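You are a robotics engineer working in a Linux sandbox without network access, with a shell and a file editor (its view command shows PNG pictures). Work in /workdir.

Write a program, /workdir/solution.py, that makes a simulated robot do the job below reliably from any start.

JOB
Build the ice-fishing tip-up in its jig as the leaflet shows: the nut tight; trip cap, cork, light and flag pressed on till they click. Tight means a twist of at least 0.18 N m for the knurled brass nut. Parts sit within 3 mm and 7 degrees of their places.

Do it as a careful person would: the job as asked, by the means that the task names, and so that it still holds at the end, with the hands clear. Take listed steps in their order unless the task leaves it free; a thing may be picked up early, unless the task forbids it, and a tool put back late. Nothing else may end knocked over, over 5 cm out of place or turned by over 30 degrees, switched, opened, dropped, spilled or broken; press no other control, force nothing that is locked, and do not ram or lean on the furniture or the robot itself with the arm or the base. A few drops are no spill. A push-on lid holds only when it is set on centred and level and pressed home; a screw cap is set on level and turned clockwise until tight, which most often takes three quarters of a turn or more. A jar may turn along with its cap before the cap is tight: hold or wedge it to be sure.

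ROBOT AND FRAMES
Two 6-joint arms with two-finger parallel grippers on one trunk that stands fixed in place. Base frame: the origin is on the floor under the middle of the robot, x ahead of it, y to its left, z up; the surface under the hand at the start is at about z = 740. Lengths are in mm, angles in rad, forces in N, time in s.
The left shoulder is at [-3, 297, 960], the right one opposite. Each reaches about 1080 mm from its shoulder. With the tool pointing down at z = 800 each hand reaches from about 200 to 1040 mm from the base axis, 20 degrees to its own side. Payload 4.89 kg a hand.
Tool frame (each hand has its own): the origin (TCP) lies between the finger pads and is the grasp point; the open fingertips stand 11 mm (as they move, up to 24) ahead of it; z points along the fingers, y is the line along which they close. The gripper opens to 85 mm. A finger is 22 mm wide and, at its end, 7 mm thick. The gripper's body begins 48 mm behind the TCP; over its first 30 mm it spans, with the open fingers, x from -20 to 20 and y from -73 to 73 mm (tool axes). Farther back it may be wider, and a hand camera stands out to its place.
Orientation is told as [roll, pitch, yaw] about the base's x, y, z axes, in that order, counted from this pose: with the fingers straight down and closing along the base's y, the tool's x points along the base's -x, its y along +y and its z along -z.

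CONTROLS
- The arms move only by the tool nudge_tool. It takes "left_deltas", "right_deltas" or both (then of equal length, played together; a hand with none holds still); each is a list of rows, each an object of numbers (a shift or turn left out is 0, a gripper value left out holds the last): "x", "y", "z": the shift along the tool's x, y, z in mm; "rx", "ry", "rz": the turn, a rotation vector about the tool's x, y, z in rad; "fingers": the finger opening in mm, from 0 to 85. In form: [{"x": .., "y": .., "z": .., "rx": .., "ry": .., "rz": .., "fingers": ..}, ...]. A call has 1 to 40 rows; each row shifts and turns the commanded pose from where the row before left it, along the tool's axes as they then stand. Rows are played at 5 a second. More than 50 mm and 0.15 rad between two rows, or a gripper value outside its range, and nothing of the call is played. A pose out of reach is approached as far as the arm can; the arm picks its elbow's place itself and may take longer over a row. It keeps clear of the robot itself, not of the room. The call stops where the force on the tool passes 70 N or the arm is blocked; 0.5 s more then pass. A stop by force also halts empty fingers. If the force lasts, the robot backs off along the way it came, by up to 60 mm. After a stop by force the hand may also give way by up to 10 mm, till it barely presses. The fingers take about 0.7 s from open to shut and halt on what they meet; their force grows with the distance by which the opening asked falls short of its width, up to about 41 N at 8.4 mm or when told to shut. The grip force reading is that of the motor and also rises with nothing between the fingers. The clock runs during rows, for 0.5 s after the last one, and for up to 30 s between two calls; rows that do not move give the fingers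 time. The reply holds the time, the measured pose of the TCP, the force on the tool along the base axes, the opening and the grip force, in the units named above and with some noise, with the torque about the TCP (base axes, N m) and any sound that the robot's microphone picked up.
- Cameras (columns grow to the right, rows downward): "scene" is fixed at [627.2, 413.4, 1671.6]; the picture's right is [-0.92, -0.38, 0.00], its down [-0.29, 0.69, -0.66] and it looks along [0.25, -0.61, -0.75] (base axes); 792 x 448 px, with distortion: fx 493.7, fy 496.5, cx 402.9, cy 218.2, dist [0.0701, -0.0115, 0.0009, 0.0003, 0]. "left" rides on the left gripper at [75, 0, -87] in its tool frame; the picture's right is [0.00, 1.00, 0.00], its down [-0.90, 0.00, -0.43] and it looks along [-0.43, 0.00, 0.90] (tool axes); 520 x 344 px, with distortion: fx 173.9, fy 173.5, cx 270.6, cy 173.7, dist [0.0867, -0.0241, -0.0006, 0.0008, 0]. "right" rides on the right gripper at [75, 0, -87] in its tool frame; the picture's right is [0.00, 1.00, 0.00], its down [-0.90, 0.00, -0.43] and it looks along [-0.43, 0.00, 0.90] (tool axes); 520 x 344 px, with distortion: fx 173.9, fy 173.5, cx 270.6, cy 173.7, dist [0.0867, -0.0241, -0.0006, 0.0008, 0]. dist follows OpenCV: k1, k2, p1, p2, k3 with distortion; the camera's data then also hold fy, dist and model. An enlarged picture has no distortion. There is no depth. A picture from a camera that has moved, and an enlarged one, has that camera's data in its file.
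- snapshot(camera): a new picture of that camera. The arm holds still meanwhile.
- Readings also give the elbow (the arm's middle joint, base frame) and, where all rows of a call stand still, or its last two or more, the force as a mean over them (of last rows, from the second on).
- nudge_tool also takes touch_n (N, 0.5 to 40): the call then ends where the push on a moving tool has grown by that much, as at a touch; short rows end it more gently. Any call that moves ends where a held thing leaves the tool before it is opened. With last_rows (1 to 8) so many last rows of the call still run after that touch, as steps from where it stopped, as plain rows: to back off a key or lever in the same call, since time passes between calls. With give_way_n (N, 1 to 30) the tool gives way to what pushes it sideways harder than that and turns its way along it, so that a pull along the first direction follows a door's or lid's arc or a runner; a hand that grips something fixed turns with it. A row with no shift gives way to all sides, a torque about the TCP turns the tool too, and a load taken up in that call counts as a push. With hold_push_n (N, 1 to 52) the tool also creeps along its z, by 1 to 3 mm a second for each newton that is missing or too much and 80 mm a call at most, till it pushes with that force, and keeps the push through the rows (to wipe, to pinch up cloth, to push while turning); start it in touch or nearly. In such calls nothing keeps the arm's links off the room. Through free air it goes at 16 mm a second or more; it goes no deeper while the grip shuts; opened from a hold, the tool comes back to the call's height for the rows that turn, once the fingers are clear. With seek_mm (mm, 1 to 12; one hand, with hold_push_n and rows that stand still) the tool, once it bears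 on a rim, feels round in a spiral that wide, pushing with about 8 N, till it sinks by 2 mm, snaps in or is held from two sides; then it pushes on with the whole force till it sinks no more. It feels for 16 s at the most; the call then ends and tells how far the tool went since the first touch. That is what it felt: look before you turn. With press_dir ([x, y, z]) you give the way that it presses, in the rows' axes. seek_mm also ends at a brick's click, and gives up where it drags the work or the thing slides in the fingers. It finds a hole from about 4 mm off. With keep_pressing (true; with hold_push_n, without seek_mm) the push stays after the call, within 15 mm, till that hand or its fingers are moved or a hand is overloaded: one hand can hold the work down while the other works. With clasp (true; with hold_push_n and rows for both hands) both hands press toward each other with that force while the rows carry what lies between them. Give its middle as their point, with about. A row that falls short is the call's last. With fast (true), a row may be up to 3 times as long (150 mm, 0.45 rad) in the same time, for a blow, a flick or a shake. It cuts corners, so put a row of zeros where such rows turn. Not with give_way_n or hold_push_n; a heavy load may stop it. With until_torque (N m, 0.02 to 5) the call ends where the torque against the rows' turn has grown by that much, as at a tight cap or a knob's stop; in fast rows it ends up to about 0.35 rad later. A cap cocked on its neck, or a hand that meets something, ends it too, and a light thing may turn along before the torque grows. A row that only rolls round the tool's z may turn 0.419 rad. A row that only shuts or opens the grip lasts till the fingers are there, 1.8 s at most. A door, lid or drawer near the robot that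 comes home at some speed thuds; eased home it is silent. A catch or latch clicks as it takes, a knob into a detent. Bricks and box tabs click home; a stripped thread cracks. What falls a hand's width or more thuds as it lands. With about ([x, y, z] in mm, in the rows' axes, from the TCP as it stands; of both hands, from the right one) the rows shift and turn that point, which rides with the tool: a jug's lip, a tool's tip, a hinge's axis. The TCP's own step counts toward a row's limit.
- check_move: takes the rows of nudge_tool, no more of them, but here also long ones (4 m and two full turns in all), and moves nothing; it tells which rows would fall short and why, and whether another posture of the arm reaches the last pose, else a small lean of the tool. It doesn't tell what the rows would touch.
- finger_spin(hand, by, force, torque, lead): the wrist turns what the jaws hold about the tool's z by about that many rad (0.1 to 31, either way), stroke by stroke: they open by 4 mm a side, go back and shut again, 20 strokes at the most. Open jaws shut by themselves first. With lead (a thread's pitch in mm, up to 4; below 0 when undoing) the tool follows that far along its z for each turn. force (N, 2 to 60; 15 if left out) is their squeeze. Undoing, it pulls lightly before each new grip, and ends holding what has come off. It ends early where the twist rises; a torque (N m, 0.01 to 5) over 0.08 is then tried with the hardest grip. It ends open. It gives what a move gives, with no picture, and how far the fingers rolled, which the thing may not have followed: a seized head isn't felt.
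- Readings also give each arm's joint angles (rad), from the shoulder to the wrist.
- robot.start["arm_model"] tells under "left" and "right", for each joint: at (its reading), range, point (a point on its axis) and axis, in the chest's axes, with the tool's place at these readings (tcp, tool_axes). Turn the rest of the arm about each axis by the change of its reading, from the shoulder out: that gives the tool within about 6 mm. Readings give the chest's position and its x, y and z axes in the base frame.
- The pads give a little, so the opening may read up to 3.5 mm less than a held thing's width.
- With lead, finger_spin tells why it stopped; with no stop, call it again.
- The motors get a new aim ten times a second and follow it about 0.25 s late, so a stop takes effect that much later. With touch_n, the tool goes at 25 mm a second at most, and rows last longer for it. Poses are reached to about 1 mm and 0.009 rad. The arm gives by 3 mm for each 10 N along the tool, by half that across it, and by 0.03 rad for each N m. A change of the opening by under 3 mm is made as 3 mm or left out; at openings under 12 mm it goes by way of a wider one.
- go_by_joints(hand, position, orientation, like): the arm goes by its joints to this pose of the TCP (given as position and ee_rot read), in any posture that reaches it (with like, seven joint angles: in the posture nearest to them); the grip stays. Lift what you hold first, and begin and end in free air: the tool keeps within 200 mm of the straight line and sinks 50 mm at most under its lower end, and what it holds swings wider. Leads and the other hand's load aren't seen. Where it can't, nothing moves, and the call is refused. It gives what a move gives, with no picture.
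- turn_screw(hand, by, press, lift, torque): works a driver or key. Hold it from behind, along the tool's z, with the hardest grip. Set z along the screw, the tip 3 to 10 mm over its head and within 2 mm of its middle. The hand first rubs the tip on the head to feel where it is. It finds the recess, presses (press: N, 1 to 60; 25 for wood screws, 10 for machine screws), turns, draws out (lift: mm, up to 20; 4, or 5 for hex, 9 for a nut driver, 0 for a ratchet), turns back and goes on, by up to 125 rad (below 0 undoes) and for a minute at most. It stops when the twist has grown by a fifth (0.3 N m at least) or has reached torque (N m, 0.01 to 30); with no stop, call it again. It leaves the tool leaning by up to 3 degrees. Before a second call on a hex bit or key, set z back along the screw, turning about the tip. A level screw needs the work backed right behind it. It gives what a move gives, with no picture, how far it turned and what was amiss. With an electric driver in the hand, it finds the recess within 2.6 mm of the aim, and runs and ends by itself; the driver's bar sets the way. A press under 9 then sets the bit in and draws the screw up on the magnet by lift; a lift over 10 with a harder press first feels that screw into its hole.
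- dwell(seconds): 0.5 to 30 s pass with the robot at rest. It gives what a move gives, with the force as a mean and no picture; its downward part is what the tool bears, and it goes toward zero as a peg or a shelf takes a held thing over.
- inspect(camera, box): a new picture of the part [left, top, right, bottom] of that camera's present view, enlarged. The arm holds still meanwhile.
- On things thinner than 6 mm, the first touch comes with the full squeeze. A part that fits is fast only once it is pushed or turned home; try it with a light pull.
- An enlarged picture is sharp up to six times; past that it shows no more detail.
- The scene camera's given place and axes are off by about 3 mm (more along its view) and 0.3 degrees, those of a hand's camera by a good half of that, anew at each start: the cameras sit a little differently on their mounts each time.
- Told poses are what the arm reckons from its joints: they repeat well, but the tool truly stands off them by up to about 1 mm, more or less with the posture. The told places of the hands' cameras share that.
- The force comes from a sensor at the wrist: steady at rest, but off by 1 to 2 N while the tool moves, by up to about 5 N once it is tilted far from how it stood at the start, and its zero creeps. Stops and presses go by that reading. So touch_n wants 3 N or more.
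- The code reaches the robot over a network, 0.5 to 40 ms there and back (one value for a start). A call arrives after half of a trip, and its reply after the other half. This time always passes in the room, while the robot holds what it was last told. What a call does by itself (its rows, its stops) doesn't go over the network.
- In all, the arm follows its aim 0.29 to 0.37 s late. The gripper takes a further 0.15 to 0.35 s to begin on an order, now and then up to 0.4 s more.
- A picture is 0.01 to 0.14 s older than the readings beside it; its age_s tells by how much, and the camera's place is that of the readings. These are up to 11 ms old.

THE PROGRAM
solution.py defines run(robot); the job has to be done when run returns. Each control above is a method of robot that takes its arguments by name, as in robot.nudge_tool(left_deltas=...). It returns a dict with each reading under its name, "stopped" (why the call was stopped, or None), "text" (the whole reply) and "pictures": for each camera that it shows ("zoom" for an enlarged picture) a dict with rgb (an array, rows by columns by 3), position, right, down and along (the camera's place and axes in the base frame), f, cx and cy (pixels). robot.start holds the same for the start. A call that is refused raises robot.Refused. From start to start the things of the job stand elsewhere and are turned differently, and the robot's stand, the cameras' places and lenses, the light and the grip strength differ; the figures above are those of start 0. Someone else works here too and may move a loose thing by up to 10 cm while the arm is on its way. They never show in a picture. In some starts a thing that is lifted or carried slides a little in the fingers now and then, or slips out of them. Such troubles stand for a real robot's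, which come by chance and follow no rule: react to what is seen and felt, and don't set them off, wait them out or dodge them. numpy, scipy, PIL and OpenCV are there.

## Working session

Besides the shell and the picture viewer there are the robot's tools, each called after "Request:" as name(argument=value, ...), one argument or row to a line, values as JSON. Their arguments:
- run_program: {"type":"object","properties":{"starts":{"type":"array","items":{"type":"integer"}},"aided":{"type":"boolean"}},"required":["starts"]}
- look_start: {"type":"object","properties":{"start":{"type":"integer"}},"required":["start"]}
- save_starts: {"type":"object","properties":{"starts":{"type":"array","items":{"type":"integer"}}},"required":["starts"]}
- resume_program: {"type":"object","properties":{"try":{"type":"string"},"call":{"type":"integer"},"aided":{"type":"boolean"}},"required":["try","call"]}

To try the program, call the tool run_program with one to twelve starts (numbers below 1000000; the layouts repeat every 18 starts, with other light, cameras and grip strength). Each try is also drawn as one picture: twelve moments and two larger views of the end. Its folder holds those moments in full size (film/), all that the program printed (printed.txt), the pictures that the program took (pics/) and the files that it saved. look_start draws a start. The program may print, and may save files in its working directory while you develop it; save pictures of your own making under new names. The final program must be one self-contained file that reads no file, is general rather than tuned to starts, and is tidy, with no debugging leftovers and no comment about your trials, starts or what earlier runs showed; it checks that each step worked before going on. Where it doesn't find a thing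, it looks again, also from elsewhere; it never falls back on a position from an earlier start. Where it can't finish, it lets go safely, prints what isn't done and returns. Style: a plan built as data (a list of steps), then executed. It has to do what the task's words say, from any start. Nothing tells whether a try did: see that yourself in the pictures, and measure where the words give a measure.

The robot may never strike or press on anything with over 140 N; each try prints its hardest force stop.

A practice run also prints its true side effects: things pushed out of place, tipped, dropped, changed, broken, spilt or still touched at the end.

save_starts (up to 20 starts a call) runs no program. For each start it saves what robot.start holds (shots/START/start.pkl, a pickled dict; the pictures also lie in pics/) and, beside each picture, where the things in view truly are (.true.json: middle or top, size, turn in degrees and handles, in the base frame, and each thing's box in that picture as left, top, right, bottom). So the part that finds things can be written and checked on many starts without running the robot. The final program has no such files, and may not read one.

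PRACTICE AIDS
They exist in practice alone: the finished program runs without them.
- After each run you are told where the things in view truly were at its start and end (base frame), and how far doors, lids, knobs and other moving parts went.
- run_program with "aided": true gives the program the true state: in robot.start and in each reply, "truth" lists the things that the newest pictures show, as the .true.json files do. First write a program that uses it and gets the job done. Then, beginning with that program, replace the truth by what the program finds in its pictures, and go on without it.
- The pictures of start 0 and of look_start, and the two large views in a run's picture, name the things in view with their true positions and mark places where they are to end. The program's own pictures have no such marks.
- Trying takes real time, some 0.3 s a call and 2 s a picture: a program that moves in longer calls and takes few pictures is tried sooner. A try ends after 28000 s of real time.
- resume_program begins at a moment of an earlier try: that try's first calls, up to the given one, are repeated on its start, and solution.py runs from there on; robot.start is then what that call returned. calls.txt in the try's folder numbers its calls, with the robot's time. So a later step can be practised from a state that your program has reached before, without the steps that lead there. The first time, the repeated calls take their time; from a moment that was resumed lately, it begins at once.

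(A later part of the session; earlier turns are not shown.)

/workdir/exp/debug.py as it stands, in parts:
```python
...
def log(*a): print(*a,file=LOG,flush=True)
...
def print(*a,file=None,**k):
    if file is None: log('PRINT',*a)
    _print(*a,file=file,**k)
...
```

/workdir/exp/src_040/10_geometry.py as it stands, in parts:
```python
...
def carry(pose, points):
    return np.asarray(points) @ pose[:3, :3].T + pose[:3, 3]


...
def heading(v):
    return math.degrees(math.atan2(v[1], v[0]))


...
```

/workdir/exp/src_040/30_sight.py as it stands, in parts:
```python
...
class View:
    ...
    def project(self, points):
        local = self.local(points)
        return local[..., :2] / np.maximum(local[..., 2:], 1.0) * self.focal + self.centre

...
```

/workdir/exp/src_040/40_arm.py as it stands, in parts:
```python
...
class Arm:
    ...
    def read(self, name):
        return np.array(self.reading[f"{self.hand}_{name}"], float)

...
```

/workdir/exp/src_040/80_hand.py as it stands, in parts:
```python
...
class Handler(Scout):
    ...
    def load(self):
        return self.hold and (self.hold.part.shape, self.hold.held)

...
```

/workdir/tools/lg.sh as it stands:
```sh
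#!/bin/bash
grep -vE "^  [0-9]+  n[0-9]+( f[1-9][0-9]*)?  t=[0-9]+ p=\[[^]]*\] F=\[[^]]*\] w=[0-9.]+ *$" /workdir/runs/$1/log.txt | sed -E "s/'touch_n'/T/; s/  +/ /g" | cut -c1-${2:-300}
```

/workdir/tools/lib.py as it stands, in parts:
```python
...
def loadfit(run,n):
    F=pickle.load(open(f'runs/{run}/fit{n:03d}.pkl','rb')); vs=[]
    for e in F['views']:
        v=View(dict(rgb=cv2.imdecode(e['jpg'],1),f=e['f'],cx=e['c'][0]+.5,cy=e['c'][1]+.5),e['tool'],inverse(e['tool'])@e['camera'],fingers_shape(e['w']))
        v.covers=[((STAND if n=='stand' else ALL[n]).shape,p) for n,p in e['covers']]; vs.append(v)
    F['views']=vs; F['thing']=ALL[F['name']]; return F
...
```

```bash
cd /workdir && for r in 414 441; do echo == $r; bash tools/lg.sh 041_start$r 220 | sed -n '/STEP 11/,$p'; done
```

```text
== 414
STEP 11 red signal flag call 408
FIT 63 hole stick moved [ 0.3 -0.8 0. ] [0.1 0.1 0. ] edge 0.87/0.75 at [ 890.5 -234.3 850.4] err [-0.5 0.9 -0.8] yaw -180.0/-180.0 
> locate red signal flag [1244s]
FIT 64 confirm flag moved [ 0.9 -2. -0.9] [ 0.1 -10.8 -0.3] edge 0.76/0.64 at [ 892.9 -658.5 753.5] err [ 0.3 -0.5 -0. ] n1 score 0.65 up [ 0. 1. -0.1]
> take red signal flag cost 3.6 w21 tilt 38/59 slide 0.0 goal [ 785.5 -234.3 856.3] [1254s]
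FIT 65 hover flag moved [ 0.1 0.1 -0. ] [-0.1 0. -0.1] edge 0.23/0.11 at [ 893.1 -658.4 753.3] err [ 0.4 -0.4 -0. ] 
 420 n11 {T: 7.0} t=1098 p=[876.6, -697.2, 766.0] F=[2.0, -0.2, 1.5] w=37.3 
 421 n1 f0 t=1100 p=[876.6, -697.2, 766.0] F=[1.8, -0.2, 1.0] w=20.9 
FIT 66 learn flag moved [ 0.2 -1.1 0.1] [-0.2 -0. 0.4] edge 0.68/0.38 at [ 892.7 -657.8 753.4] err [-0.4 1.2 -0.1] misread [ 1.4 -0.1 -2.1] None
> enter [1263s]
FIT 67 slide flag moved [0. 0. 0.] [0. 0. 0.] edge 0.83/0.66 at [ 785.2 -234.7 882.3] err [ 0.9 -2. 0.2] shift 0.4
 428 n15 {T: 5.0} t=1118 p=[784.6, -251.1, 901.9] F=[2.6, 0.2, 0.9] w=20.9 
 lower [4.] from [-0.5 0.2 18.7] lean [ 0.2 0.3 -0.1] height 4.7
 429 n22 {T: 14.0} t=1120 p=[784.5, -251.1, 898.2] F=[1.3, 0.9, 3.1] w=20.9 heard: snap stopped in row 11: TOUCH
 lower [-17.3 14. ] from [-0.2 0.2 4.7] lean [ 0.2 0.3 -0.1] height 1.1
 431 n5 {T: 10.0} t=1125 p=[784.6, -302.3, 930.0] F=[2.0, 0.5, 0.4] w=31.7 
FIT 68 seat flag moved [39.3 -2.4 -1.9] [ -0.2 0.6 177.3] edge 0.71/0.57 at [ 785.1 -234.5 854.3] err [39.8 -1.9 -1.9] yaw -2.7/176.0 askew True fastened True
PRINT The red signal flag is fast, but seems to stand askew.
> withdraw [1303s]
PRINT The tip-up is built.
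== 441
STEP 11 red signal flag call 353
FIT 60 hole stick moved [-0.2 -1.2 0. ] [0. 0. 0.2] edge 0.90/0.73 at [ 890.7 -235.3 850.3] err [-0.3 -0.3 -0.9] yaw -180.0/-180.0 
> locate red signal flag [1097s]
FIT 61 confirm flag moved [-1.4 -1.4 -0.1] [ 0.7 -3. 0.2] edge 0.70/0.27 at [ 876. -636.3 752.1] err [-0.3 -1.6 -0.6] n1 score 0.60 up [-0.1 1. -0.1]
> take red signal flag cost 4.2 w21 tilt 38/56 slide 0.0 goal [ 785.7 -235.3 856.4] [1105s]
FIT 62 hover flag moved [-0.1 0.6 0.3] [0.3 0. 0.1] edge 0.71/0.39 at [ 875.9 -635.7 752.8] err [-0.4 -0.9 -0.2] 
 365 n11 {T: 7.0} t=921 p=[871.6, -679.8, 767.9] F=[0.5, 2.2, 1.4] w=37.6 
 367 n1 f0 t=923 p=[871.7, -678.4, 768.2] F=[0.1, 2.4, 1.5] w=20.8 
FIT 63 learn flag moved [ 0.2 -0.4 0.2] [-0. 0. 0.] edge 0.66/0.23 at [ 875.5 -635.3 752.8] err [ 0.2 -0.6 -0.3] misread [ 1.5 -0.1 -0.9] None
> enter [1115s]
FIT 64 slide flag moved [ 0.6 -0. -0.9] [-2.5 -0. -1.7] edge 0.94/0.92 at [ 786.1 -234.8 881.2] err [ 0.7 -2.2 0. ] shift 3.0
 375 n15 {T: 5.0} t=942 p=[785.6, -252.7, 902.5] F=[0.6, 0.3, 2.0] w=20.8 
 lower [4.] from [-0.3 0.4 18.9] lean [-0.2 0. -0.2] height 3.8
 376 n22 {T: 14.0} t=944 p=[785.5, -253.0, 899.4] F=[0.7, 2.2, 0.9] w=20.8 heard: snap stopped in row 10: TOUCH
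 lower [-18.2 14. ] from [-0.4 0.6 3.8] lean [-0.3 0. -0.2] height 0.9
 378 n5 {T: 10.0} t=948 p=[789.6, -301.9, 934.0] F=[0.3, 3.0, 1.2] w=31.7 
FIT 65 seat flag moved [ 0.1 2.9 -0.6] [-0.1 0. -6.1] edge 0.95/0.57 at [ 785.7 -234.6 855.8] err [ 0. 0.3 -1.4] yaw 173.9/174.0 askew True fastened True
PRINT The red signal flag is fast, but seems to stand askew.
> withdraw [1146s]
PRINT The tip-up is built.
```

```bash
cd /workdir && for r in 425 438 440; do echo == $r; bash tools/lg.sh 041_start$r 200 | grep -B9 -A3 "wasn't grasped"; done; echo == 418; bash tools/lg.sh 041_start418 200 | grep -B9 -A4 "no free way"
```

```text
== 425
 225 n5 {T: 10.0} t=519 p=[887.7, -333.7, 961.2] F=[0.0, 0.5, 0.0] w=32.3 
FIT 37 seat washer moved [ 0.4 0.2 -1.7] [-0.1 -0. 0. ] edge 0.90/0.79 at [ 890.9 -335. 869.4] err [ 0.8 -0. -1.7] askew False fastened False
STEP 7 knurled brass nut call 230
> locate knurled brass nut [800s]
FIT 38 confirm nut moved [-0.1 0.4 -0.5] [ 0. -0. -0.] edge 0.78/0.71 at [ 713.9 -590.6 740. ] err [-0.1 0.4 -0.2] n1 score 0.78 up [-0. 0. 1.]
> take knurled brass nut cost 1.3 w28 tilt 0/0 slide 0.0 goal [ 890.5 -335.2 875.1] [804s]
FIT 39 hover nut moved [ 0. -0.3 -0.2] [-0. 0. 0.] edge 0.82/0.73 at [ 714. -590.8 739.8] err [-0.1 0.2 -0.4] 
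 238 n11 {T: 7.0} t=543 p=[713.9, -591.1, 766.7] F=[0.3, 0.7, 0.1] w=44.5 
 239 n1 f0 t=545 p=[713.8, -591.1, 766.8] F=[0.2, 0.8, 0.1] w=0.0 
PRINT Setback: the knurled brass nut wasn't grasped.
> locate knurled brass nut [810s]
FIT 40 confirm nut moved [0. 0. 0.] [0. 0. 0.] edge 0.00/0.00 at [ 714. -590.8 739.8] err [ 50.9 -62.8 -0.4] n1 score 0.00 up [-0. 0. 1.]
> search [817s]
== 438
PRINT Setback: the knurled brass nut has slipped out.
 256 dwell n0 {'seconds': 1.5} t=552 p=[980.5, -642.6, 810.9] F=[-0.4, 0.6, -1.1] w=0.0 
 258 n5 {T: 10.0} t=557 p=[980.4, -642.5, 870.9] F=[-0.4, 0.7, -1.1] w=38.1 
> locate knurled brass nut [768s]
FIT 40 confirm nut moved [ 0.5 -5.2 0.6] [ 0.1 0.1 -0. ] edge 0.88/0.86 at [ 984.2 -647. 740.6] err [0.2 0. 0.4] n1 score 0.88 up [-0. -0. 1.]
> take knurled brass nut cost 0.9 w28 tilt 23/23 slide 0.0 goal [ 794.4 -563.7 740. ] [776s]
FIT 41 hover nut moved [-0.2 0.1 0.3] [ 0.1 0.1 -0. ] edge 0.50/0.42 at [ 984. -646.9 740.8] err [-0. 0.1 0.7] 
 267 n11 {T: 7.0} t=572 p=[981.2, -647.9, 767.8] F=[0.1, 0.7, -0.2] w=44.2 
 268 n1 f0 t=574 p=[980.9, -647.6, 768.0] F=[-0.2, 1.2, -0.5] w=0.0 
PRINT Setback: the knurled brass nut wasn't grasped.
> locate knurled brass nut [783s]
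FIT 42 confirm nut moved [-3.6 -0.3 -1.1] [ 0. -0. -0.] edge 0.11/0.05 at [ 980.4 -647.1 739.7] err [-27.6 -63.2 -0.5] n1 score 0.00 up [-0. 0. 1.]
> search [795s]
== 440
spot black guide tube True q 0.92 at [ 694. -399. 740.] up [0. 0. 1.] [ 0.7 -0.4 0.3] [233s]
spot knurled brass nut True q 1.20 at [ 847. -651. 741.] up [-0. -0. 1.] [ 1.3 -0. 0.8] [242s]
spot hook cork True q 1.17 at [ 689. -290. 750.] up [-1. -0. 0.1] [1. 0.2 2. ] [252s]
> locate black trip cap [322s]
FIT 1 confirm cap moved [ 0.2 0.5 -1.2] [ 0. -0.1 1.5] edge 0.83/0.81 at [ 975.3 -248.3 739.9] err [ 0.2 -0.3 -0.2] n1 score 0.83 up [0. 0. 1.]
> take black trip cap cost 0.5 w16 tilt 15/15 slide 0.0 goal [ 782.2 -340.6 740. ] [346s]
FIT 2 hover cap moved [0. 0.1 0. ] [ 0. -0.1 -0.5] edge 0.34/0.33 at [ 975.3 -248.1 739.9] err [-1.8 10.8 -0.2] 
 51 n11 {T: 7.0} t=130 p=[973.0, -247.8, 766.8] F=[-0.5, 0.8, -0.1] w=32.4 
 53 n1 f0 t=132 p=[972.5, -249.1, 767.1] F=[-0.7, 0.9, 0.0] w=0.0 
PRINT Setback: the black trip cap wasn't grasped.
> locate black trip cap [355s]
FIT 3 confirm cap moved [ 0.6 0.2 -0.1] [ 0. -0. 1.] edge 0.03/0.03 at [ 975.9 -247.9 739.9] err [-15.1 82.1 -0.3] n1 score 0.00 up [0. 0. 1.]
> search [368s]
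== 418
STEP 10 green strike light call 369
FIT 57 hole stick moved [0.1 0.1 0. ] [-0. -0. -0.] edge 0.84/0.70 at [ 890. -284.1 850.6] err [-0. 0.8 -0.6] yaw -180.0/-180.0 
> locate green strike light [1101s]
FIT 58 confirm light moved [0.6 0.3 0. ] [-0. -0. -0.1] edge 0.78/0.64 at [ 790.4 -366. 748.7] err [-0.7 1.5 -0.6] n1 score 0.69 up [-1. -0. -0.]
> take green strike light cost 5.5 w16 tilt 45/45 slide 0.0 goal [ 793.5 -354.8 749.3] [1112s]
FIT 59 hover light moved [-0. -0. 0.] [-0. -0. -0.] edge 0.00/0.00 at [ 790.4 -366. 748.7] err [-0.7 1.5 -0.6] 
 383 n11 {T: 7.0} t=1009 p=[787.8, -308.1, 765.6] F=[2.1, 1.3, 0.1] w=32.1 
 384 n1 f0 t=1010 p=[787.8, -308.1, 765.6] F=[1.7, 1.3, 0.3] w=16.0 
> set_down [1135s]
PRINT Setback: there is no free way for the arm.
 386 dwell n0 {'seconds': 1.5} t=1021 p=[786.3, -266.1, 807.3] F=[1.9, 1.3, 0.0] w=16.0 
> set_down [1152s]
 387 n11 {T: 5.0} t=1024 p=[786.3, -266.2, 765.5] F=[1.3, 1.2, 0.8] w=16.0 
 389 n5 {T: 10.0} t=1028 p=[786.3, -266.0, 825.7] F=[1.5, 1.2, 0.0] w=26.5 
```

```bash
cd /workdir && cat > /tmp/f.py <<'P'
import sys; sys.path.insert(0,'tools'); from lib import *
import re
cases=[]
for d in sorted(glob.glob('runs/0[2-4]*_start*')):
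    if not os.path.exists(d+'/log.txt'): continue
    L=open(d+'/log.txt').read().split('\n'); last=None
    for l in L:
        m=re.match(r'FIT (\d+) slide (flag|cap) .* shift ([\d.]+)',l)
        if m: last=(int(m[1]),m[2],float(m[3]))
        m=re.match(r'FIT (\d+) seat (flag|cap) .*yaw ([-\d.]+)/([-\d.]+) askew \w+ fastened True',l)
        if m and last and last[1]==m[2] and os.path.exists(f'{d}/fit{last[0]:03d}.pkl'):
            cases.append((d[5:],last[0],m[2],float(m[4]),float(m[3]),last[2],int(m[1]))); last=None
pickle.dump(cases,open('/tmp/cases.pkl','wb'))
for c in cases:
    if c[2]=='flag':
        F=loadfit(c[0],c[1]); y=heading(F['out'][:3,0]); print(c, 'believed %.1f'%y, 'err %.1f'%((c[3]-y+180)%360-180))
P
python3 /tmp/f.py; python3 - <<'P'
import cv2,numpy as np
a=[cv2.imread(f'/workdir/runs/041_start{r}/fit{n:03d}.jpg') for r,n in ((414,66),(414,67),(441,63),(441,64))]
cv2.imwrite('/tmp/v.png',np.vstack([np.hstack(a[:2]),np.hstack(a[2:])]))
P
```

```text
('022_start1', 84, 'flag', 179.0, 178.7, 0.2, 85) believed -179.9 err -1.1
('022_start14', 97, 'flag', -179.0, -179.3, 0.3, 98) believed 179.5 err 1.5
('022_start2', 82, 'flag', 180.0, 179.9, 0.1, 83) believed 179.8 err 0.2
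('026_start12', 90, 'flag', -179.0, -178.8, 3.2, 91) believed -179.8 err 0.8
('026_start9', 90, 'flag', 179.0, 179.3, 0.3, 91) believed -179.8 err -1.2
('033_start1', 89, 'flag', 180.0, 179.8, 0.1, 90) believed 179.7 err 0.3
('033_start10', 85, 'flag', 180.0, -180.0, 0.1, 86) believed -180.0 err -0.0
('033_start11', 86, 'flag', -180.0, 179.7, 0.1, 87) believed -179.8 err -0.2
('033_start13', 83, 'flag', -179.0, -179.0, 1.5, 84) believed -178.2 err -0.8
('033_start16', 86, 'flag', 178.0, 177.9, 0.7, 87) believed 179.8 err -1.8
('033_start2', 94, 'flag', -178.0, -178.3, 0.1, 95) believed -180.0 err 2.0
('033_start7', 84, 'flag', -134.0, -133.5, 0.8, 85) believed -134.3 err 0.3
('036_start0', 94, 'flag', 178.0, 178.3, 0.6, 95) believed -179.3 err -2.7
('036_start14', 95, 'flag', -180.0, -179.5, 1.7, 96) believed 179.6 err 0.4
('036_start17', 79, 'flag', -178.0, -178.2, 0.3, 80) believed 179.8 err 2.2
('036_start3', 87, 'flag', -179.0, -179.7, 1.5, 88) believed -178.6 err -0.4
('036_start4', 105, 'flag', -179.0, -178.9, 0.9, 106) believed 179.6 err 1.4
('036_start6', 114, 'flag', -179.0, 180.0, 0.8, 115) believed 179.5 err 1.5
('036_start7', 83, 'flag', -135.0, -134.6, 0.1, 84) believed -134.9 err -0.1
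('036_start9', 86, 'flag', 179.0, 179.0, 0.1, 87) believed -180.0 err -1.0
('041_start414', 67, 'flag', 176.0, -2.7, 0.4, 68) believed 179.9 err -3.9
('041_start418', 72, 'flag', -178.0, -178.2, 0.2, 73) believed 179.9 err 2.1
('041_start420', 77, 'flag', -179.0, -179.4, 1.9, 78) believed -180.0 err 1.0
('041_start421', 72, 'flag', -135.0, -134.8, 1.5, 73) believed -133.6 err -1.4
('041_start422', 72, 'flag', -178.0, -178.1, 1.5, 73) believed -178.4 err 0.4
('041_start423', 65, 'flag', -179.0, -178.9, 0.5, 66) believed -180.0 err 1.0
('041_start424', 69, 'flag', -178.0, -178.6, 1.5, 70) believed -178.5 err 0.5
('041_start425', 71, 'flag', -179.0, -179.8, 0.3, 72) believed -179.8 err 0.8
('041_start438', 76, 'flag', -178.0, -178.8, 0.7, 77) believed 179.5 err 2.5
('041_start439', 79, 'flag', -135.0, -134.7, 0.1, 80) believed -134.9 err -0.1
('041_start440', 69, 'flag', -178.0, -178.3, 0.3, 70) believed -180.0 err 2.0
('041_start441', 64, 'flag', 174.0, 173.9, 3.0, 65) believed -176.9 err -9.1
```

View /tmp/v.png

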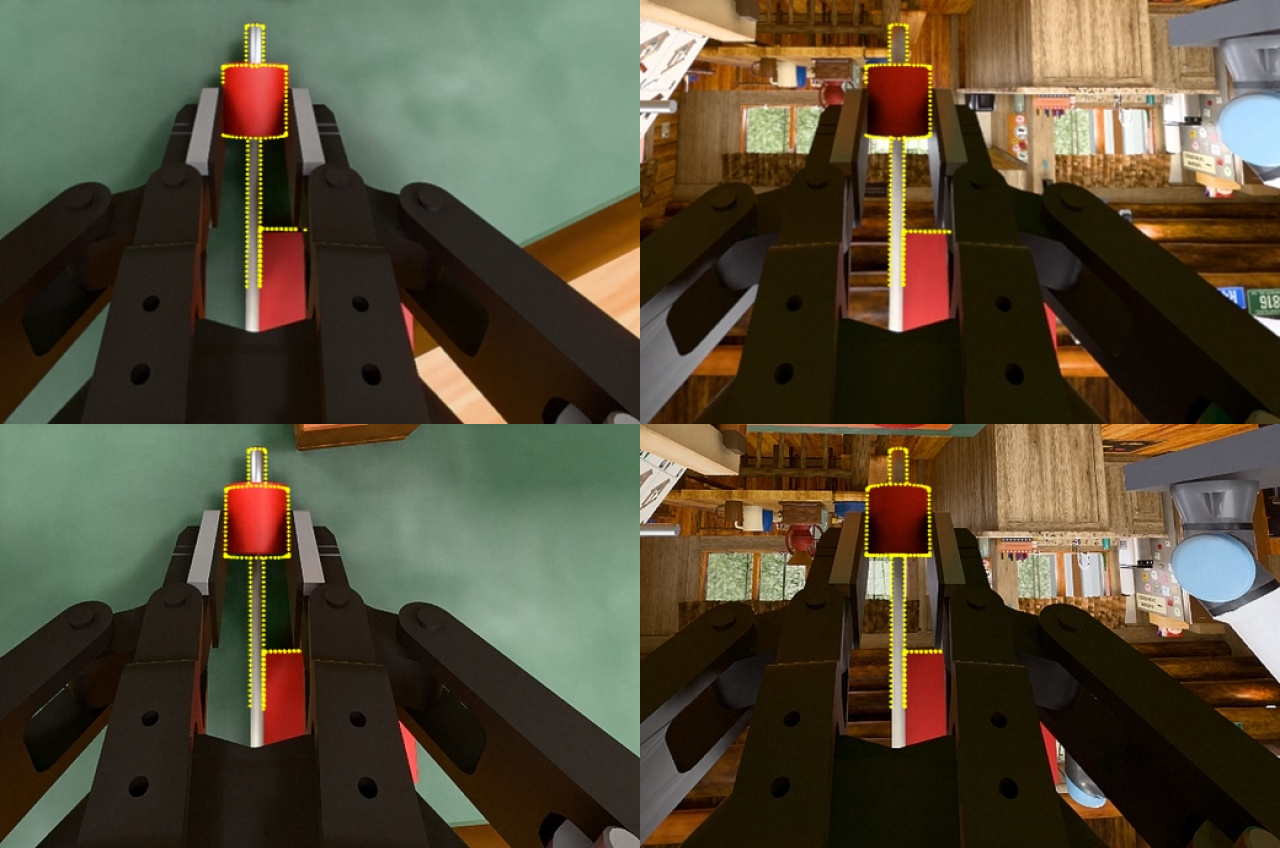

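```bash
cd /workdir && cat > /tmp/f2.py <<'P'
import sys; sys.path.insert(0,'tools'); from lib import *
cases=[c for c in pickle.load(open('/tmp/cases.pkl','rb')) if c[2]=='flag']
ims=[]
for c in cases[-24:]:
    F=loadfit(c[0],c[1]); v=F['views'][0]; im=v.rgb.copy()
    P=F['out']; cl=carry(P,np.array([[2,0,65],[50,0,65],[50,0,105],[2,0,105.]]))
    cv2.polylines(im,[np.int32(v.project(cl))],True,(255,255,0),1)
    im=cv2.resize(im,(400,265),interpolation=cv2.INTER_AREA); cv2.putText(im,f'{c[0]} {c[3]}',(5,18),0,.55,(0,255,255),2); ims.append(im)
print(v.rgb.shape,v.focal)
cv2.imwrite('/tmp/v.png',np.vstack([np.hstack(ims[i:i+4]) for i in range(0,24,4)])[:,:,::-1])
P
python3 /tmp/f2.py
```

```text
(347, 520, 3) 326.1
```

View /tmp/v.png

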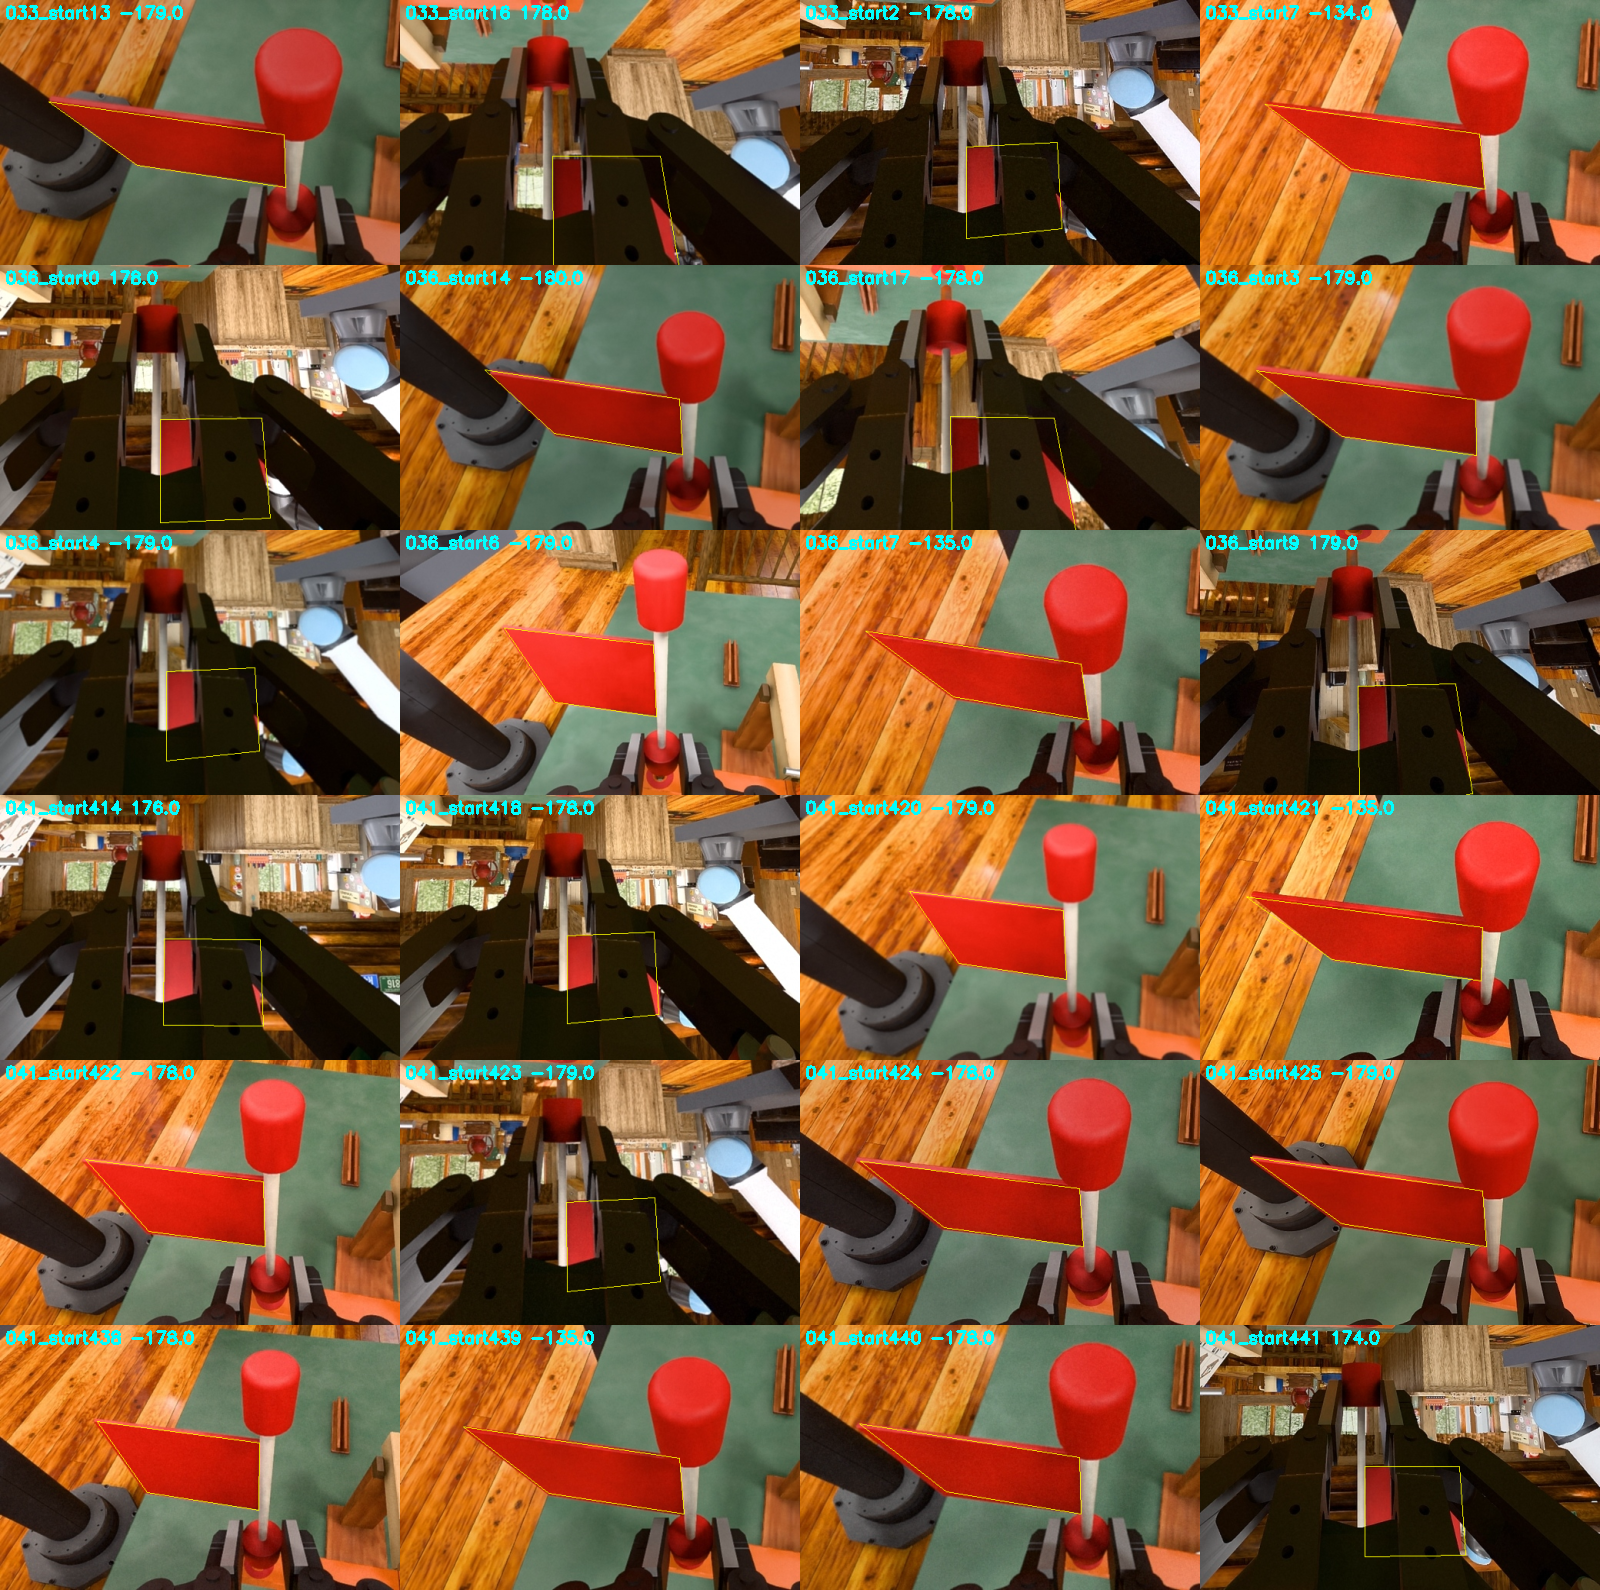

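```bash
cd /workdir && cat src/60_grasp.py
```

```text
# ---------------------------------------------------------------------------
# Grasps: one hold has to suit both the place where a part lies and the place where it goes.
# ---------------------------------------------------------------------------

HOVER = 60.0
ENTRY_GAP = 12.0
BITES = (16.0, 11.0, 7.5, 5.5, 4.0)
SLIDES = {slide: 0.09 * slide for slide in (0.0, 4.0, 7.0, 12.0, 20.0, 30.0, 42.0)}
DROPS = {0.0: 0.0, 2.0: 2.5, 4.0: 4.0}
LETTING_GO = 10.0
STEEPEST = 72.0
SLACK, EASY, HARD = 0.4, 7.0, 16.0


@dataclass(frozen=True)
class Transfer:
    """A way to move a part. It is let go slide mm above its goal; come and leave point away from the two ends."""
    cost: float
    grip: Grip
    held: np.ndarray
    opening: float = None
    come: np.ndarray = None
    goal: np.ndarray = None
    slide: float = None
    leave: np.ndarray = None

    def tool_at(self, pose, back=0.0):
        """The tool's pose for taking the part from a pose, or that far before it."""
        tool = self.grip.squared(pose) @ inverse(self.held)
        return shift(*self.come * back) @ tool if back else tool


def strain(kinematics, tool):
    """Cost of a tool pose for its slant and for the arm's stretch; infinite out of reach."""
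    joints = kinematics.joints(tool, spare=6)
    slant = angle_between(tool[:3, 2], -Z)
    if joints is None or slant > STEEPEST:
        return math.inf
    return (slant / 50) ** 3 + 2 * max(0, 0.7 - joints[2]) + 0.1 * abs(joints[5]) + 4 * max(0, abs(joints[5]) - 2.8)


def cramp(room):
    """Cost of having little room."""
    return math.inf if room < 0.8 else 0.08 * max(0, 7 - room) ** 2


def underside(thing, pose):
    return carry(pose, thing.shape.hull)[:, 2].min()


def fallen(part, pose):
    """The pose brought straight down to the table."""
    return shift(z=TABLE - underside(part, pose)) @ pose


def pad_spots(tilt, bite, thin):
    """Where on a tilted pad a part may be met: how far from its middle line and from its end.

    The pad's lowest corner reaches bite mm below that spot. A thin part that lies flat has to be taken by that corner.
    """
    sine, cosine = math.sin(math.radians(tilt)), math.cos(math.radians(tilt))
    by_corner = thin and bite < min(BITES)
    for aside in [8 * np.sign(sine)] if by_corner else [7 * sine, 0] if abs(tilt) > 35 else [7 * sine]:
        inset = (bite - (PAD_WIDTH / 2 - abs(aside)) * abs(sine)) / cosine
        if inset > (0.9 if by_corner else 2.2):
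            yield aside, inset


def holds(part, pose, grips, upright_tool):
    """The grips, tool poses and own costs with which a part can be taken."""
    floors = {TABLE, underside(part, pose)} if underside(part, pose) > TABLE + 2.5 else {TABLE}
    for grip in grips:
        frame = grip.squared(pose) @ grip.frame
        askew = abs(90 - angle_between(frame[:3, 1], Z))
        if askew > 32:
            continue
        lever = max(0, np.linalg.norm((frame[:3, 3] - carry(pose, part.shape.middle))[:2]) - 30)
        awkward = askew / 12 + lever / 60 + 0.6 * (grip.width < 7 or grip.width > 30) + 1.5 * (grip.width > 60)
        awkward += 0 if grip.skew is None else 0.6 + 2 * np.linalg.norm(turn_of(grip.skew))
        plumb = math.degrees(math.atan2(-frame[2, 0], -frame[2, 2]))
        lowest = frame[2, 3] - 1.0 - (grip.width / 2 + 16) * math.sin(math.radians(askew))
        bites = {min(bite, (lowest - floor) / math.cos(math.radians(askew))) for bite in BITES for floor in floors}
        for tilt, bite in itertools.product([0] if upright_tool else np.arange(-60, 61, 7.5), bites):
            for aside, inset in pad_spots(tilt, bite, part.is_thin):
                tool = frame @ turn(Y, plumb + tilt) @ shift(aside, 0, inset - fingertip(grip.width))
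                for roll in (0, 180):
                    yield grip, tool @ turn(Z, roll), awkward + 8 / min(bite, 12) + 3 / min(inset, 6) - 1.15


class Planner:
    """Best-first search for a transfer; the costly checks of room are made last."""

    def __init__(self, bench, part, goal, step=None):
        self.bench, self.part = bench.but({part: None}), part
        self.goals, self.step, self.known = part.likes(goal, 30 if step else 15), step, {}
        self.entry, self.socketed = step.entry if step else 20.0, False
        self.tips_over = any(angle_between(rest.tipped[2, :3], goal[2, :3]) < 5 for rest in part.leanings)

    def way_out(self, tool, opening, pose, loaded):
        """Cost and direction of the best straight way between a tool pose at the part and free air.

        A part that tips over comes to lie on the lower finger, which then has to be drawn out lengthwise.
        """
        fingers = fingers_shape(round(opening))
        upward = [(0, Z)] * (loaded or not self.tips_over)
        lengthwise = [(0.3, -tool[:3, 2])] * (not (loaded and self.socketed))
        ways = [(math.inf, None)]
        for extra, direction in upward + lengthwise:
            room = 8.0
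            for distance in (HOVER, 10, 22, 38):
                there = shift(*direction * distance)
                room = min(room, self.bench.room(there @ tool, opening, room))
                if room > 0:
                    room = min(room, 2 * gap((fingers, there @ tool), (self.part.shape, pose), room))
                if room > 0 and loaded and distance > 30:
                    room = self.bench.room_for(self.part.shape, there @ pose, room)
                if room <= 0:
                    break
            ways.append((extra + cramp(room), direction))
            if ways[-1][0] < 0.3:
                break
        return min(ways, key=lambda way: way[0])

    def taking(self, transfer, pose):
        """The transfer with its way in, and the cost of that added."""
        tool, width = transfer.tool_at(pose), transfer.grip.width
        best = replace(transfer, cost=math.inf)
        if transfer.grip.skew is not None and self.bench.room_for(self.part.shape, transfer.grip.squared(pose), 1) < -1:
            return best
        for extra, spare in zip((0, 0.8), (16, 9) if transfer.grip.skew is None else (30, 18)):
            room = 2 * gap((fingers_shape(round(width + spare)), tool), (self.part.shape, pose), 3.5)
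            for opening in (width + spare, width):
                room = self.bench.room(tool, opening, room) if room > 0 else room
            cost = cramp(room)
            if transfer.cost + extra + cost < best.cost:
                way, come = self.way_out(tool, width + spare, pose, loaded=True)
                if (cost := transfer.cost + extra + max(cost, way)) < best.cost:
                    best = replace(transfer, cost=cost, opening=width + spare, come=come)
        return best

    def putting(self, transfer):
        """The transfer with its best goal, and the cost of that added. Holds that differ by a symmetry share it."""
        held = transfer.held
        key = transfer.grip.width, (np.round(held[:3, 0 if self.part.period else 2:] * 20) + 0.0).tobytes()
            self.known[key] = self.best_release(transfer)
        cost, tool, slide, leave = self.known[key]
        return replace(transfer, cost=transfer.cost + cost, goal=tool @ held, slide=slide, leave=leave)

    def best_release(self, transfer):
        best = math.inf, UPRIGHT, None, None
        held, width = (self.part.shape, transfer.held), transfer.grip.width
        if gap((fingers_shape(round(width + 5)), UPRIGHT), held, 1) < 1 or gap((GRIPPER_BODY, UPRIGHT), held, 6) < 6:
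            return best
        kinematics, tools = self.bench.kinematics, [goal @ inverse(transfer.held) for goal in self.goals]
        strains = [strain(kinematics, shift(z=self.entry + ENTRY_GAP) @ tool) for tool in tools]
        for i in np.argsort(strains):
            if strains[i] >= best[0] - SLACK:
                break
            for cost, slide, leave in self.releases(tools[i], transfer, best[0] - strains[i]):
                if strains[i] + cost < best[0]:
                    best = strains[i] + cost, tools[i], slide, leave
        return best

    def releases(self, tool, transfer, limit):
        """Cost, slide and way out for letting go at or above a tool pose."""
        width = transfer.grip.width
        slides = DROPS if self.step is None else SLIDES if self.step.finish == "lay" else {0.0: 0.0}
        for slide, extra in slides.items():
            if extra >= limit or slide > max(0, self.entry - 15):
                return
            room = self.bench.room(shift(z=slide) @ tool, width + LETTING_GO, 7)
            for height in np.linspace(slide, self.entry + ENTRY_GAP, 4):
                if extra + cramp(room) < limit:
                    room = self.bench.room(shift(z=height) @ tool, width, room)
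            if extra + cramp(room) < limit:
                way, leave = self.way_out(shift(z=slide) @ tool, width + LETTING_GO, tool @ transfer.held, loaded=False)
                cost = extra + max(way, cramp(room))
                limit = min(limit, cost)
                yield cost, slide, leave

    def search(self, pose, limit=HARD):
        """About the cheapest transfer from a pose, or None."""
        upright_tool = bool(self.step) and self.step.finish == "screw"
        self.socketed = pose[2, 2] > 0.9 and self.bench.room_for(self.part.shape, pose, 1) < -2.5
        ups = np.array([goal[2, :3] for goal in self.goals])
        grips, heap = [grip for grip in self.part.grips if grip.builds or not self.step], []
        for grip, tool, cost in holds(self.part, pose, grips, upright_tool):
            held = inverse(tool) @ grip.squared(pose)
            slant = math.degrees(math.acos(min(1, (-ups @ held[2, :3]).max())))
            if slant < (5 if upright_tool else STEEPEST):
                cost += strain(self.bench.kinematics, tool) + 1.5 * self.bench.failed_at(tool)
                heap.append((cost + (slant / 50) ** 3, len(heap), Transfer(cost, grip, held)))
        heapq.heapify(heap)
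        while heap and heap[0][0] < limit:
            _, number, transfer = heapq.heappop(heap)
            if transfer.come is not None:
                return transfer
            if transfer.goal is None:
                transfer = self.putting(transfer)
                heapq.heappush(heap, (transfer.cost - SLACK / 2, number, transfer))
            else:
                transfer = self.taking(transfer, pose)
                heapq.heappush(heap, (transfer.cost - SLACK, number, transfer))
        return None


def free_spots(benches, part, rest):
    """Poses for putting a part down within easy reach, with much room on all of the benches; best first."""
    bench, cell = benches[0], 4.0
    corner = bench.mat.min(axis=0) - 100

    def cells(points):
        return np.moveaxis(np.clip((points[..., :2] - corner) / cell, 0, 499).astype(int), -1, 0)

    free = np.zeros((500, 500), np.uint8)
    cv2.fillConvexPoly(free, cells(bench.mat)[::-1].T.astype(np.int32), 1)
    for shape, pose in (cover for b in benches for cover in b.but({part: None}).covers):
        for solid in shape.solids:
            cv2.fillConvexPoly(free, cells(outline_of(carry(pose @ solid.pose, solid.hull())))[::-1].T.astype(np.int32), 0)
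    room = cv2.distanceTransform(free, cv2.DIST_L2, 5) * cell
    spots = grid_in(bench.mat, 15, TABLE)
    far = np.linalg.norm((spots - bench.kinematics.base)[:, :2], axis=1)
    remote = 0.2 * np.maximum(0, np.abs(far - 680) - 70) + 0.02 * np.linalg.norm(spots - bench.poses[part][:3, 3], axis=1)
    ranked = []
    for yaw in spaced(0, rest.period, 30):
        pose = turn(Z, yaw) @ part.laid(rest)
        least = room[tuple(cells(spots[:, None] + carry(pose, part.shape.cloud[::9])))].min(axis=1)
        merit = np.where(least > 14, np.minimum(least, 55) - remote, -np.inf)
        for _ in range(2 if rest.period else 6):
            if merit[best := merit.argmax()] > -np.inf:
                ranked.append((merit[best], shift(*spots[best]) @ pose))
                merit[np.linalg.norm(spots - spots[best], axis=1) < 90] = -np.inf
    return [pose for _, pose in sorted(ranked, key=lambda entry: -entry[0])]


def foreseen(bench, step):
    """The bench with the steps before this one done."""
    for earlier in PLAN[:PLAN.index(step)]:
        bench = bench.but({earlier.part: earlier.goal(bench)})
    return bench


def building(bench, step):
    return Planner(bench, step.part, step.goal(bench), step)


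def staging(bench, step, later):
    """A transfer that puts a part down where it is easy to build in on the later bench, or at least rights it a bit."""
    part, pose = step.part, bench.poses[step.part]
    onward, righting = building(later, step), []

    def wrongness(pose):
        """Degrees from upright, and a share of those by which its top points away from the arm."""
        lean = angle_between(pose[:3, 2], Z)
        away = angle_between(pose[:3, 2] * (1, 1, 0), (bench.kinematics.base - pose[:3, 3]) * (1, 1, 0))
        return lean + 0.2 * away * (15 < lean < 165)

    def first_transfer(options):
        transfers = (Planner(bench, part, spot).search(pose) for _, spot in sorted(options, key=lambda option: option[0]))
        return next(filter(None, transfers), None)

    for rest in part.rests + part.leanings:
        if rest.lift or angle_between(rest.tipped[2, :3], pose[2, :3]) > 135 and not part.reversible:
            continue
        options = []
        for spot in free_spots([bench, later], part, rest):
            if rest in part.rests and (follow := onward.search(spot, EASY)):
                options.append((round(follow.cost), spot))
            elif wrongness(spot) < wrongness(pose) - 10:
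                righting.append((round(wrongness(spot) / 10), spot))
        if transfer := first_transfer(options):
            return transfer
    return first_transfer(righting)


def strokes(bench, part, pose):
    """Shifts that bring a part over free ground to where it has more room or is nearer; best first.

    A round part that lies on its side is best drawn along its axis.
    """
    middle, ranked = carry(pose, part.shape.middle), []
    for azimuth, length in itertools.product(range(0, 360, 30), (45, 80, 120)):
        way = carry(turn(Z, heading(pose[:3, 2]) + azimuth), X * length)
        rooms = [bench.room_for(part.shape, shift(*way * share + 2 * Z) @ pose, 1) for share in np.linspace(12 / length, 1, 9)]
        if min(rooms) > 0 and depth_in(bench.mat, middle + way) > 50:
            remote = max(0, np.linalg.norm((middle + way - bench.kinematics.base)[:2]) - 800)
            rolling = abs(cross(unit(way), pose[:3, 2])[2])
            room = bench.room_for(part.shape, fallen(part, shift(*way) @ pose), 40)
            ranked.append((0.3 * remote + 0.05 * length + 40 * rolling - room, way))
    return [way for _, way in sorted(ranked, key=lambda entry: entry[0])]


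def dragging(bench, part):
    """Tool poses for drawing a part along under the shut fingertips: above, on it, at the end and away; or None."""
    pose, fingers = bench.poses[part], fingers_shape(0)
    planner, middle, skin = Planner(bench, part, pose), carry(pose, part.shape.middle), carry(pose, part.shape.cloud)
    top = skin[skin[:, 2] > skin[:, 2].max() - 0.7].mean(axis=0)
    azimuth = heading(middle - bench.kinematics.base)
    slants = [(0, 0)] + list(itertools.product((15, 30, 45, 60), (0, -40, 40, -80, 80)))
    for way, (tilt, side), roll in itertools.product(strokes(planner.bench, part, pose), slants, (0, 90, -90, 180)):
        tool = facing(top, azimuth + side, tilt, roll, 0, 0)
        corners = carry(tool, fingers.hull)
        first = shift(*top - corners[corners[:, 2] < corners[:, 2].min() + 1].mean(axis=0)) @ tool
        path = [shift(*way * share) @ first for share in np.linspace(0, 1, 7)]
        if not bench.failed_at(first) and all(planner.bench.room(tool, 0) > 1.5 for tool in path):
            come, leave = (planner.way_out(tool, 0, tool @ inverse(first) @ pose, False) for tool in (first, path[-1]))
            if come[0] + leave[0] < math.inf:
                return shift(*come[1] * HOVER) @ first, first, path[-1], shift(*leave[1] * HOVER) @ path[-1]
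    return None
```

```bash
cd /workdir && cat src/50_bench.py
```

```text
# ---------------------------------------------------------------------------
# The bench: what stands where, how much room the arm has, and ways through the air.
# ---------------------------------------------------------------------------

class Bump(Trouble):
    """The arm has met something where free air was expected."""


@dataclass(frozen=True)
class Bench:
    """What is known to stand about, and tool poses that have led to trouble.

    Until all is found, floor keeps the arm high. Ghosts keep it out of places where a lost part may still be.
    """
    kinematics: Kinematics
    poses: dict = field(default_factory=dict)
    stands: tuple = ()
    mat: np.ndarray = None
    floor: float = TABLE
    failures: tuple = ()
    ghosts: tuple = ()

    def failed_at(self, tool):
        return sum(np.allclose(tool[:3, :3], failed[:3, :3], atol=0.3) and np.allclose(tool, failed, atol=12)
                   for failed in self.failures)

    def but(self, changes):
        """The bench as it would be with things moved, or taken away (None)."""
        poses = {thing: pose for thing, pose in {**self.poses, **changes}.items() if pose is not None}
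        return replace(self, poses=poses)

    @cached_property
    def covers(self):
        return [(thing.shape, pose) for thing, pose in self.poses.items()] + [(STAND.shape, p) for p in self.stands]

    @cached_property
    def obstacles(self):
        return self.covers + [(STAND_RIBS, pose) for pose in self.stands] + list(self.ghosts)

    @cached_property
    def boxes(self):
        """For all obstacles: the maps from the base frame to their bounding boxes, and the boxes' half sizes."""
        maps = np.array([inverse(pose @ shift(*shape.middle)) for shape, pose in self.obstacles]).reshape(-1, 4, 4)
        return maps, np.array([shape.half for shape, _ in self.obstacles]).reshape(-1, 3)

    def headroom(self, shape, pose):
        """Height of a shape over the table; beside the mat other things may lie."""
        corners = carry(pose, shape.hull)
        low = corners[:, 2].min() - self.floor
        if self.mat is not None and low < 60:
            low = (corners[:, 2] - 30 * (depth_in(self.mat, corners) < -30)).min() - self.floor
        return low

    def room_for(self, shape, pose, far):
        maps, halves = self.boxes
        relative = maps @ pose @ shift(*shape.middle)
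        apart = (np.abs(relative[:, :3, 3]) - np.abs(relative[:, :3, :3]) @ shape.half - halves).max(axis=1)
        for i in np.argsort(apart):
            if far < max(apart[i], 0):
                break
            far = gap((shape, pose), self.obstacles[i], far)
        return far

    def sunk_share(self, shape, pose):
        """The share of a shape that would lie inside other things."""
        points = carry(pose, shape.cloud)
        return np.any([other.distance(carry(inverse(place), points)) < -1 for other, place in self.covers], axis=0).mean()

    def room_round(self, points, radius, far):
        """The room round balls of some radius."""
        maps, halves = self.boxes
        far = min(far + radius, points[:, 2].min() - self.floor - 10)
        local = maps[:, :3, :3] @ points.T + maps[:, :3, 3:]
        for i in np.flatnonzero((np.abs(local) < halves[:, :, None] + far).all(axis=1).any(axis=1)):
            shape = self.obstacles[i][0]
            far = shape.nearest(local[i].T + shape.middle, far)
        return far - radius

    def room(self, tool, opening, far=12.0, load=None, passing=False):
        """The least gap round the arm at a pose; bulky parts count as nearer.

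        A load is a (shape, pose in the hand) pair. In passing, the hand may come nearer to its own arm.
        """
        fingers = fingers_shape(round(opening))
        if self.headroom(fingers, tool) < 0.8 or (far := self.room_for(fingers, tool, far)) <= 0:
            return -1.0
        far = min(self.headroom(GRIPPER_BODY, tool), self.room_for(GRIPPER_BODY, tool, far + 5)) - 5
        if far <= 0 or (joints := self.kinematics.joints(tool)) is None:
            return -1.0
        arm, wrist = self.kinematics.links(joints)
        far = min(self.room_round(arm, ARM_RADIUS + 3, far), self.room_round(wrist, WRIST_RADIUS + 5, far))
        carried = [(GRIPPER_BODY, tool), (fingers, tool)]
        if load and far > 0:
            carried.append((load[0], tool @ load[1]))
            far = self.room_for(*carried[-1], min(far, self.headroom(*carried[-1])))
        to_arm = min(shape.nearest(carry(inverse(pose), arm), ARM_RADIUS + 30) for shape, pose in carried) - ARM_RADIUS
        return min(far, 10 * to_arm if passing else to_arm - 3)

    def arc(self, start, end, step):
        """Poses between two sets of joint angles, each a row apart."""
        count = 1
        while True:
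            poses = [self.kinematics.pose(q) for q in np.linspace(start, end, count + 1)]
            if all(len(straight(a, b, step, step / 215)) == 1 for a, b in zip(poses, poses[1:])):
                return poses[1:]
            count += 1 + count // 4

    def detours(self, start, goal):
        """Chains of joint angles to go by: direct, ever higher and nearer to the base, then by way of a station."""
        kinematics, random = self.kinematics, np.random.default_rng(0)

        def raised(pose, up, inward, back=0.0):
            way = up * Z + inward * unit((kinematics.base - pose[:3, 3]) * (1, 1, 0))
            return kinematics.joints(shift(*way) @ pose @ shift(z=-back), spare=5)

        yield []
        for up, inward in ((40, 0), (80, 20), (130, 50), (180, 90), (240, 140), (60, 80), (120, 160)):
            height = min(start[2, 3], goal[2, 3]) + up
            yield [raised(pose, max(0, height - pose[2, 3]), inward * (pose[2, 3] < height)) for pose in (start, goal)]
            yield [raised(start, up, inward), raised(goal, up, inward)]
        azimuth = heading(start[:3, 3] + goal[:3, 3] - 2 * kinematics.base)
        for widest_roll in np.linspace(0, 2, 100):
            first, last = (raised(pose, *random.uniform(0, (200, 150, 80))) for pose in (start, goal))
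            middle = kinematics.joints(self.station(azimuth, *random.uniform((550, 950), (750, 1150))))
            if first is not None and last is not None:
                rolls = np.array([first[5], last[5]]) + widest_roll * random.uniform(-1, 1, 2)
                yield [first, *map(np.append, (first[:5], middle[:5], middle[:5], last[:5]), rolls.repeat(2)), last]

    def route(self, start, joints, goal, opening, load=None):
        """Poses that lead from a pose with some joint readings to the goal, or None.

        Tight ways are a last resort and are gone slowly.
        """
        room_at = partial(self.room, opening=opening, far=25, load=load, passing=True)
        rooms = room_at(start), room_at(goal)
        first, last = self.kinematics.joints(start, spare=-3), self.kinematics.joints(goal)
        if self.room(goal, opening) <= 0:
            return None
        first = joints if first is None else first
        first[5] += 2 * math.pi * round((joints[5] - first[5]) / (2 * math.pi))

        def is_free(pose, share):
            needed = min(22, *(room - 1 + 0.1 * np.linalg.norm((pose - end)[:3, 3]) for room, end in zip(rooms, (start, goal))))
            return room_at(pose) >= min(needed, share * needed)

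        for share, step, count in ((1, 30, 40), (0.6, 20, 50), (0.3, 12, None)):
            for vias in itertools.islice(self.detours(start, goal), count):
                if all(via is not None for via in vias):
                    chain = [first, *vias, last]
                    poses = [pose for a, b in zip(chain, chain[1:]) for pose in self.arc(a, b, step)][:-1]
                    if all(is_free(pose, share) for pose in poses):
                        return poses + [goal]
        return None

    def station(self, azimuth, radius, height, tilt=0.0):
        """A tool pose in polar terms about the arm's base, tilted outward."""
        return (shift(*self.kinematics.base[:2], height) @ turn(Z, azimuth) @ shift(radius)
                @ turn(Y, -tilt) @ FINGERS_DOWN)

    def area(self, beyond, radius):
        """Outline of the mat and a little beyond, within a radius of the arm's base."""
        points = grid_in(self.mat + beyond * unit(self.mat - self.mat.mean(axis=0)), 10, TABLE)
        return outline_of(points[np.linalg.norm((points - self.kinematics.base)[:, :2], axis=1) < radius])


def facing(point, azimuth, tilt, roll, distance, aside=10.0):
    """A tool pose that points at a spot from a distance, tilted toward an azimuth."""
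    return shift(*point) @ turn(Z, azimuth) @ turn(Y, -tilt) @ turn(Z, roll) @ FINGERS_DOWN @ shift(-aside, 0, -distance)
```

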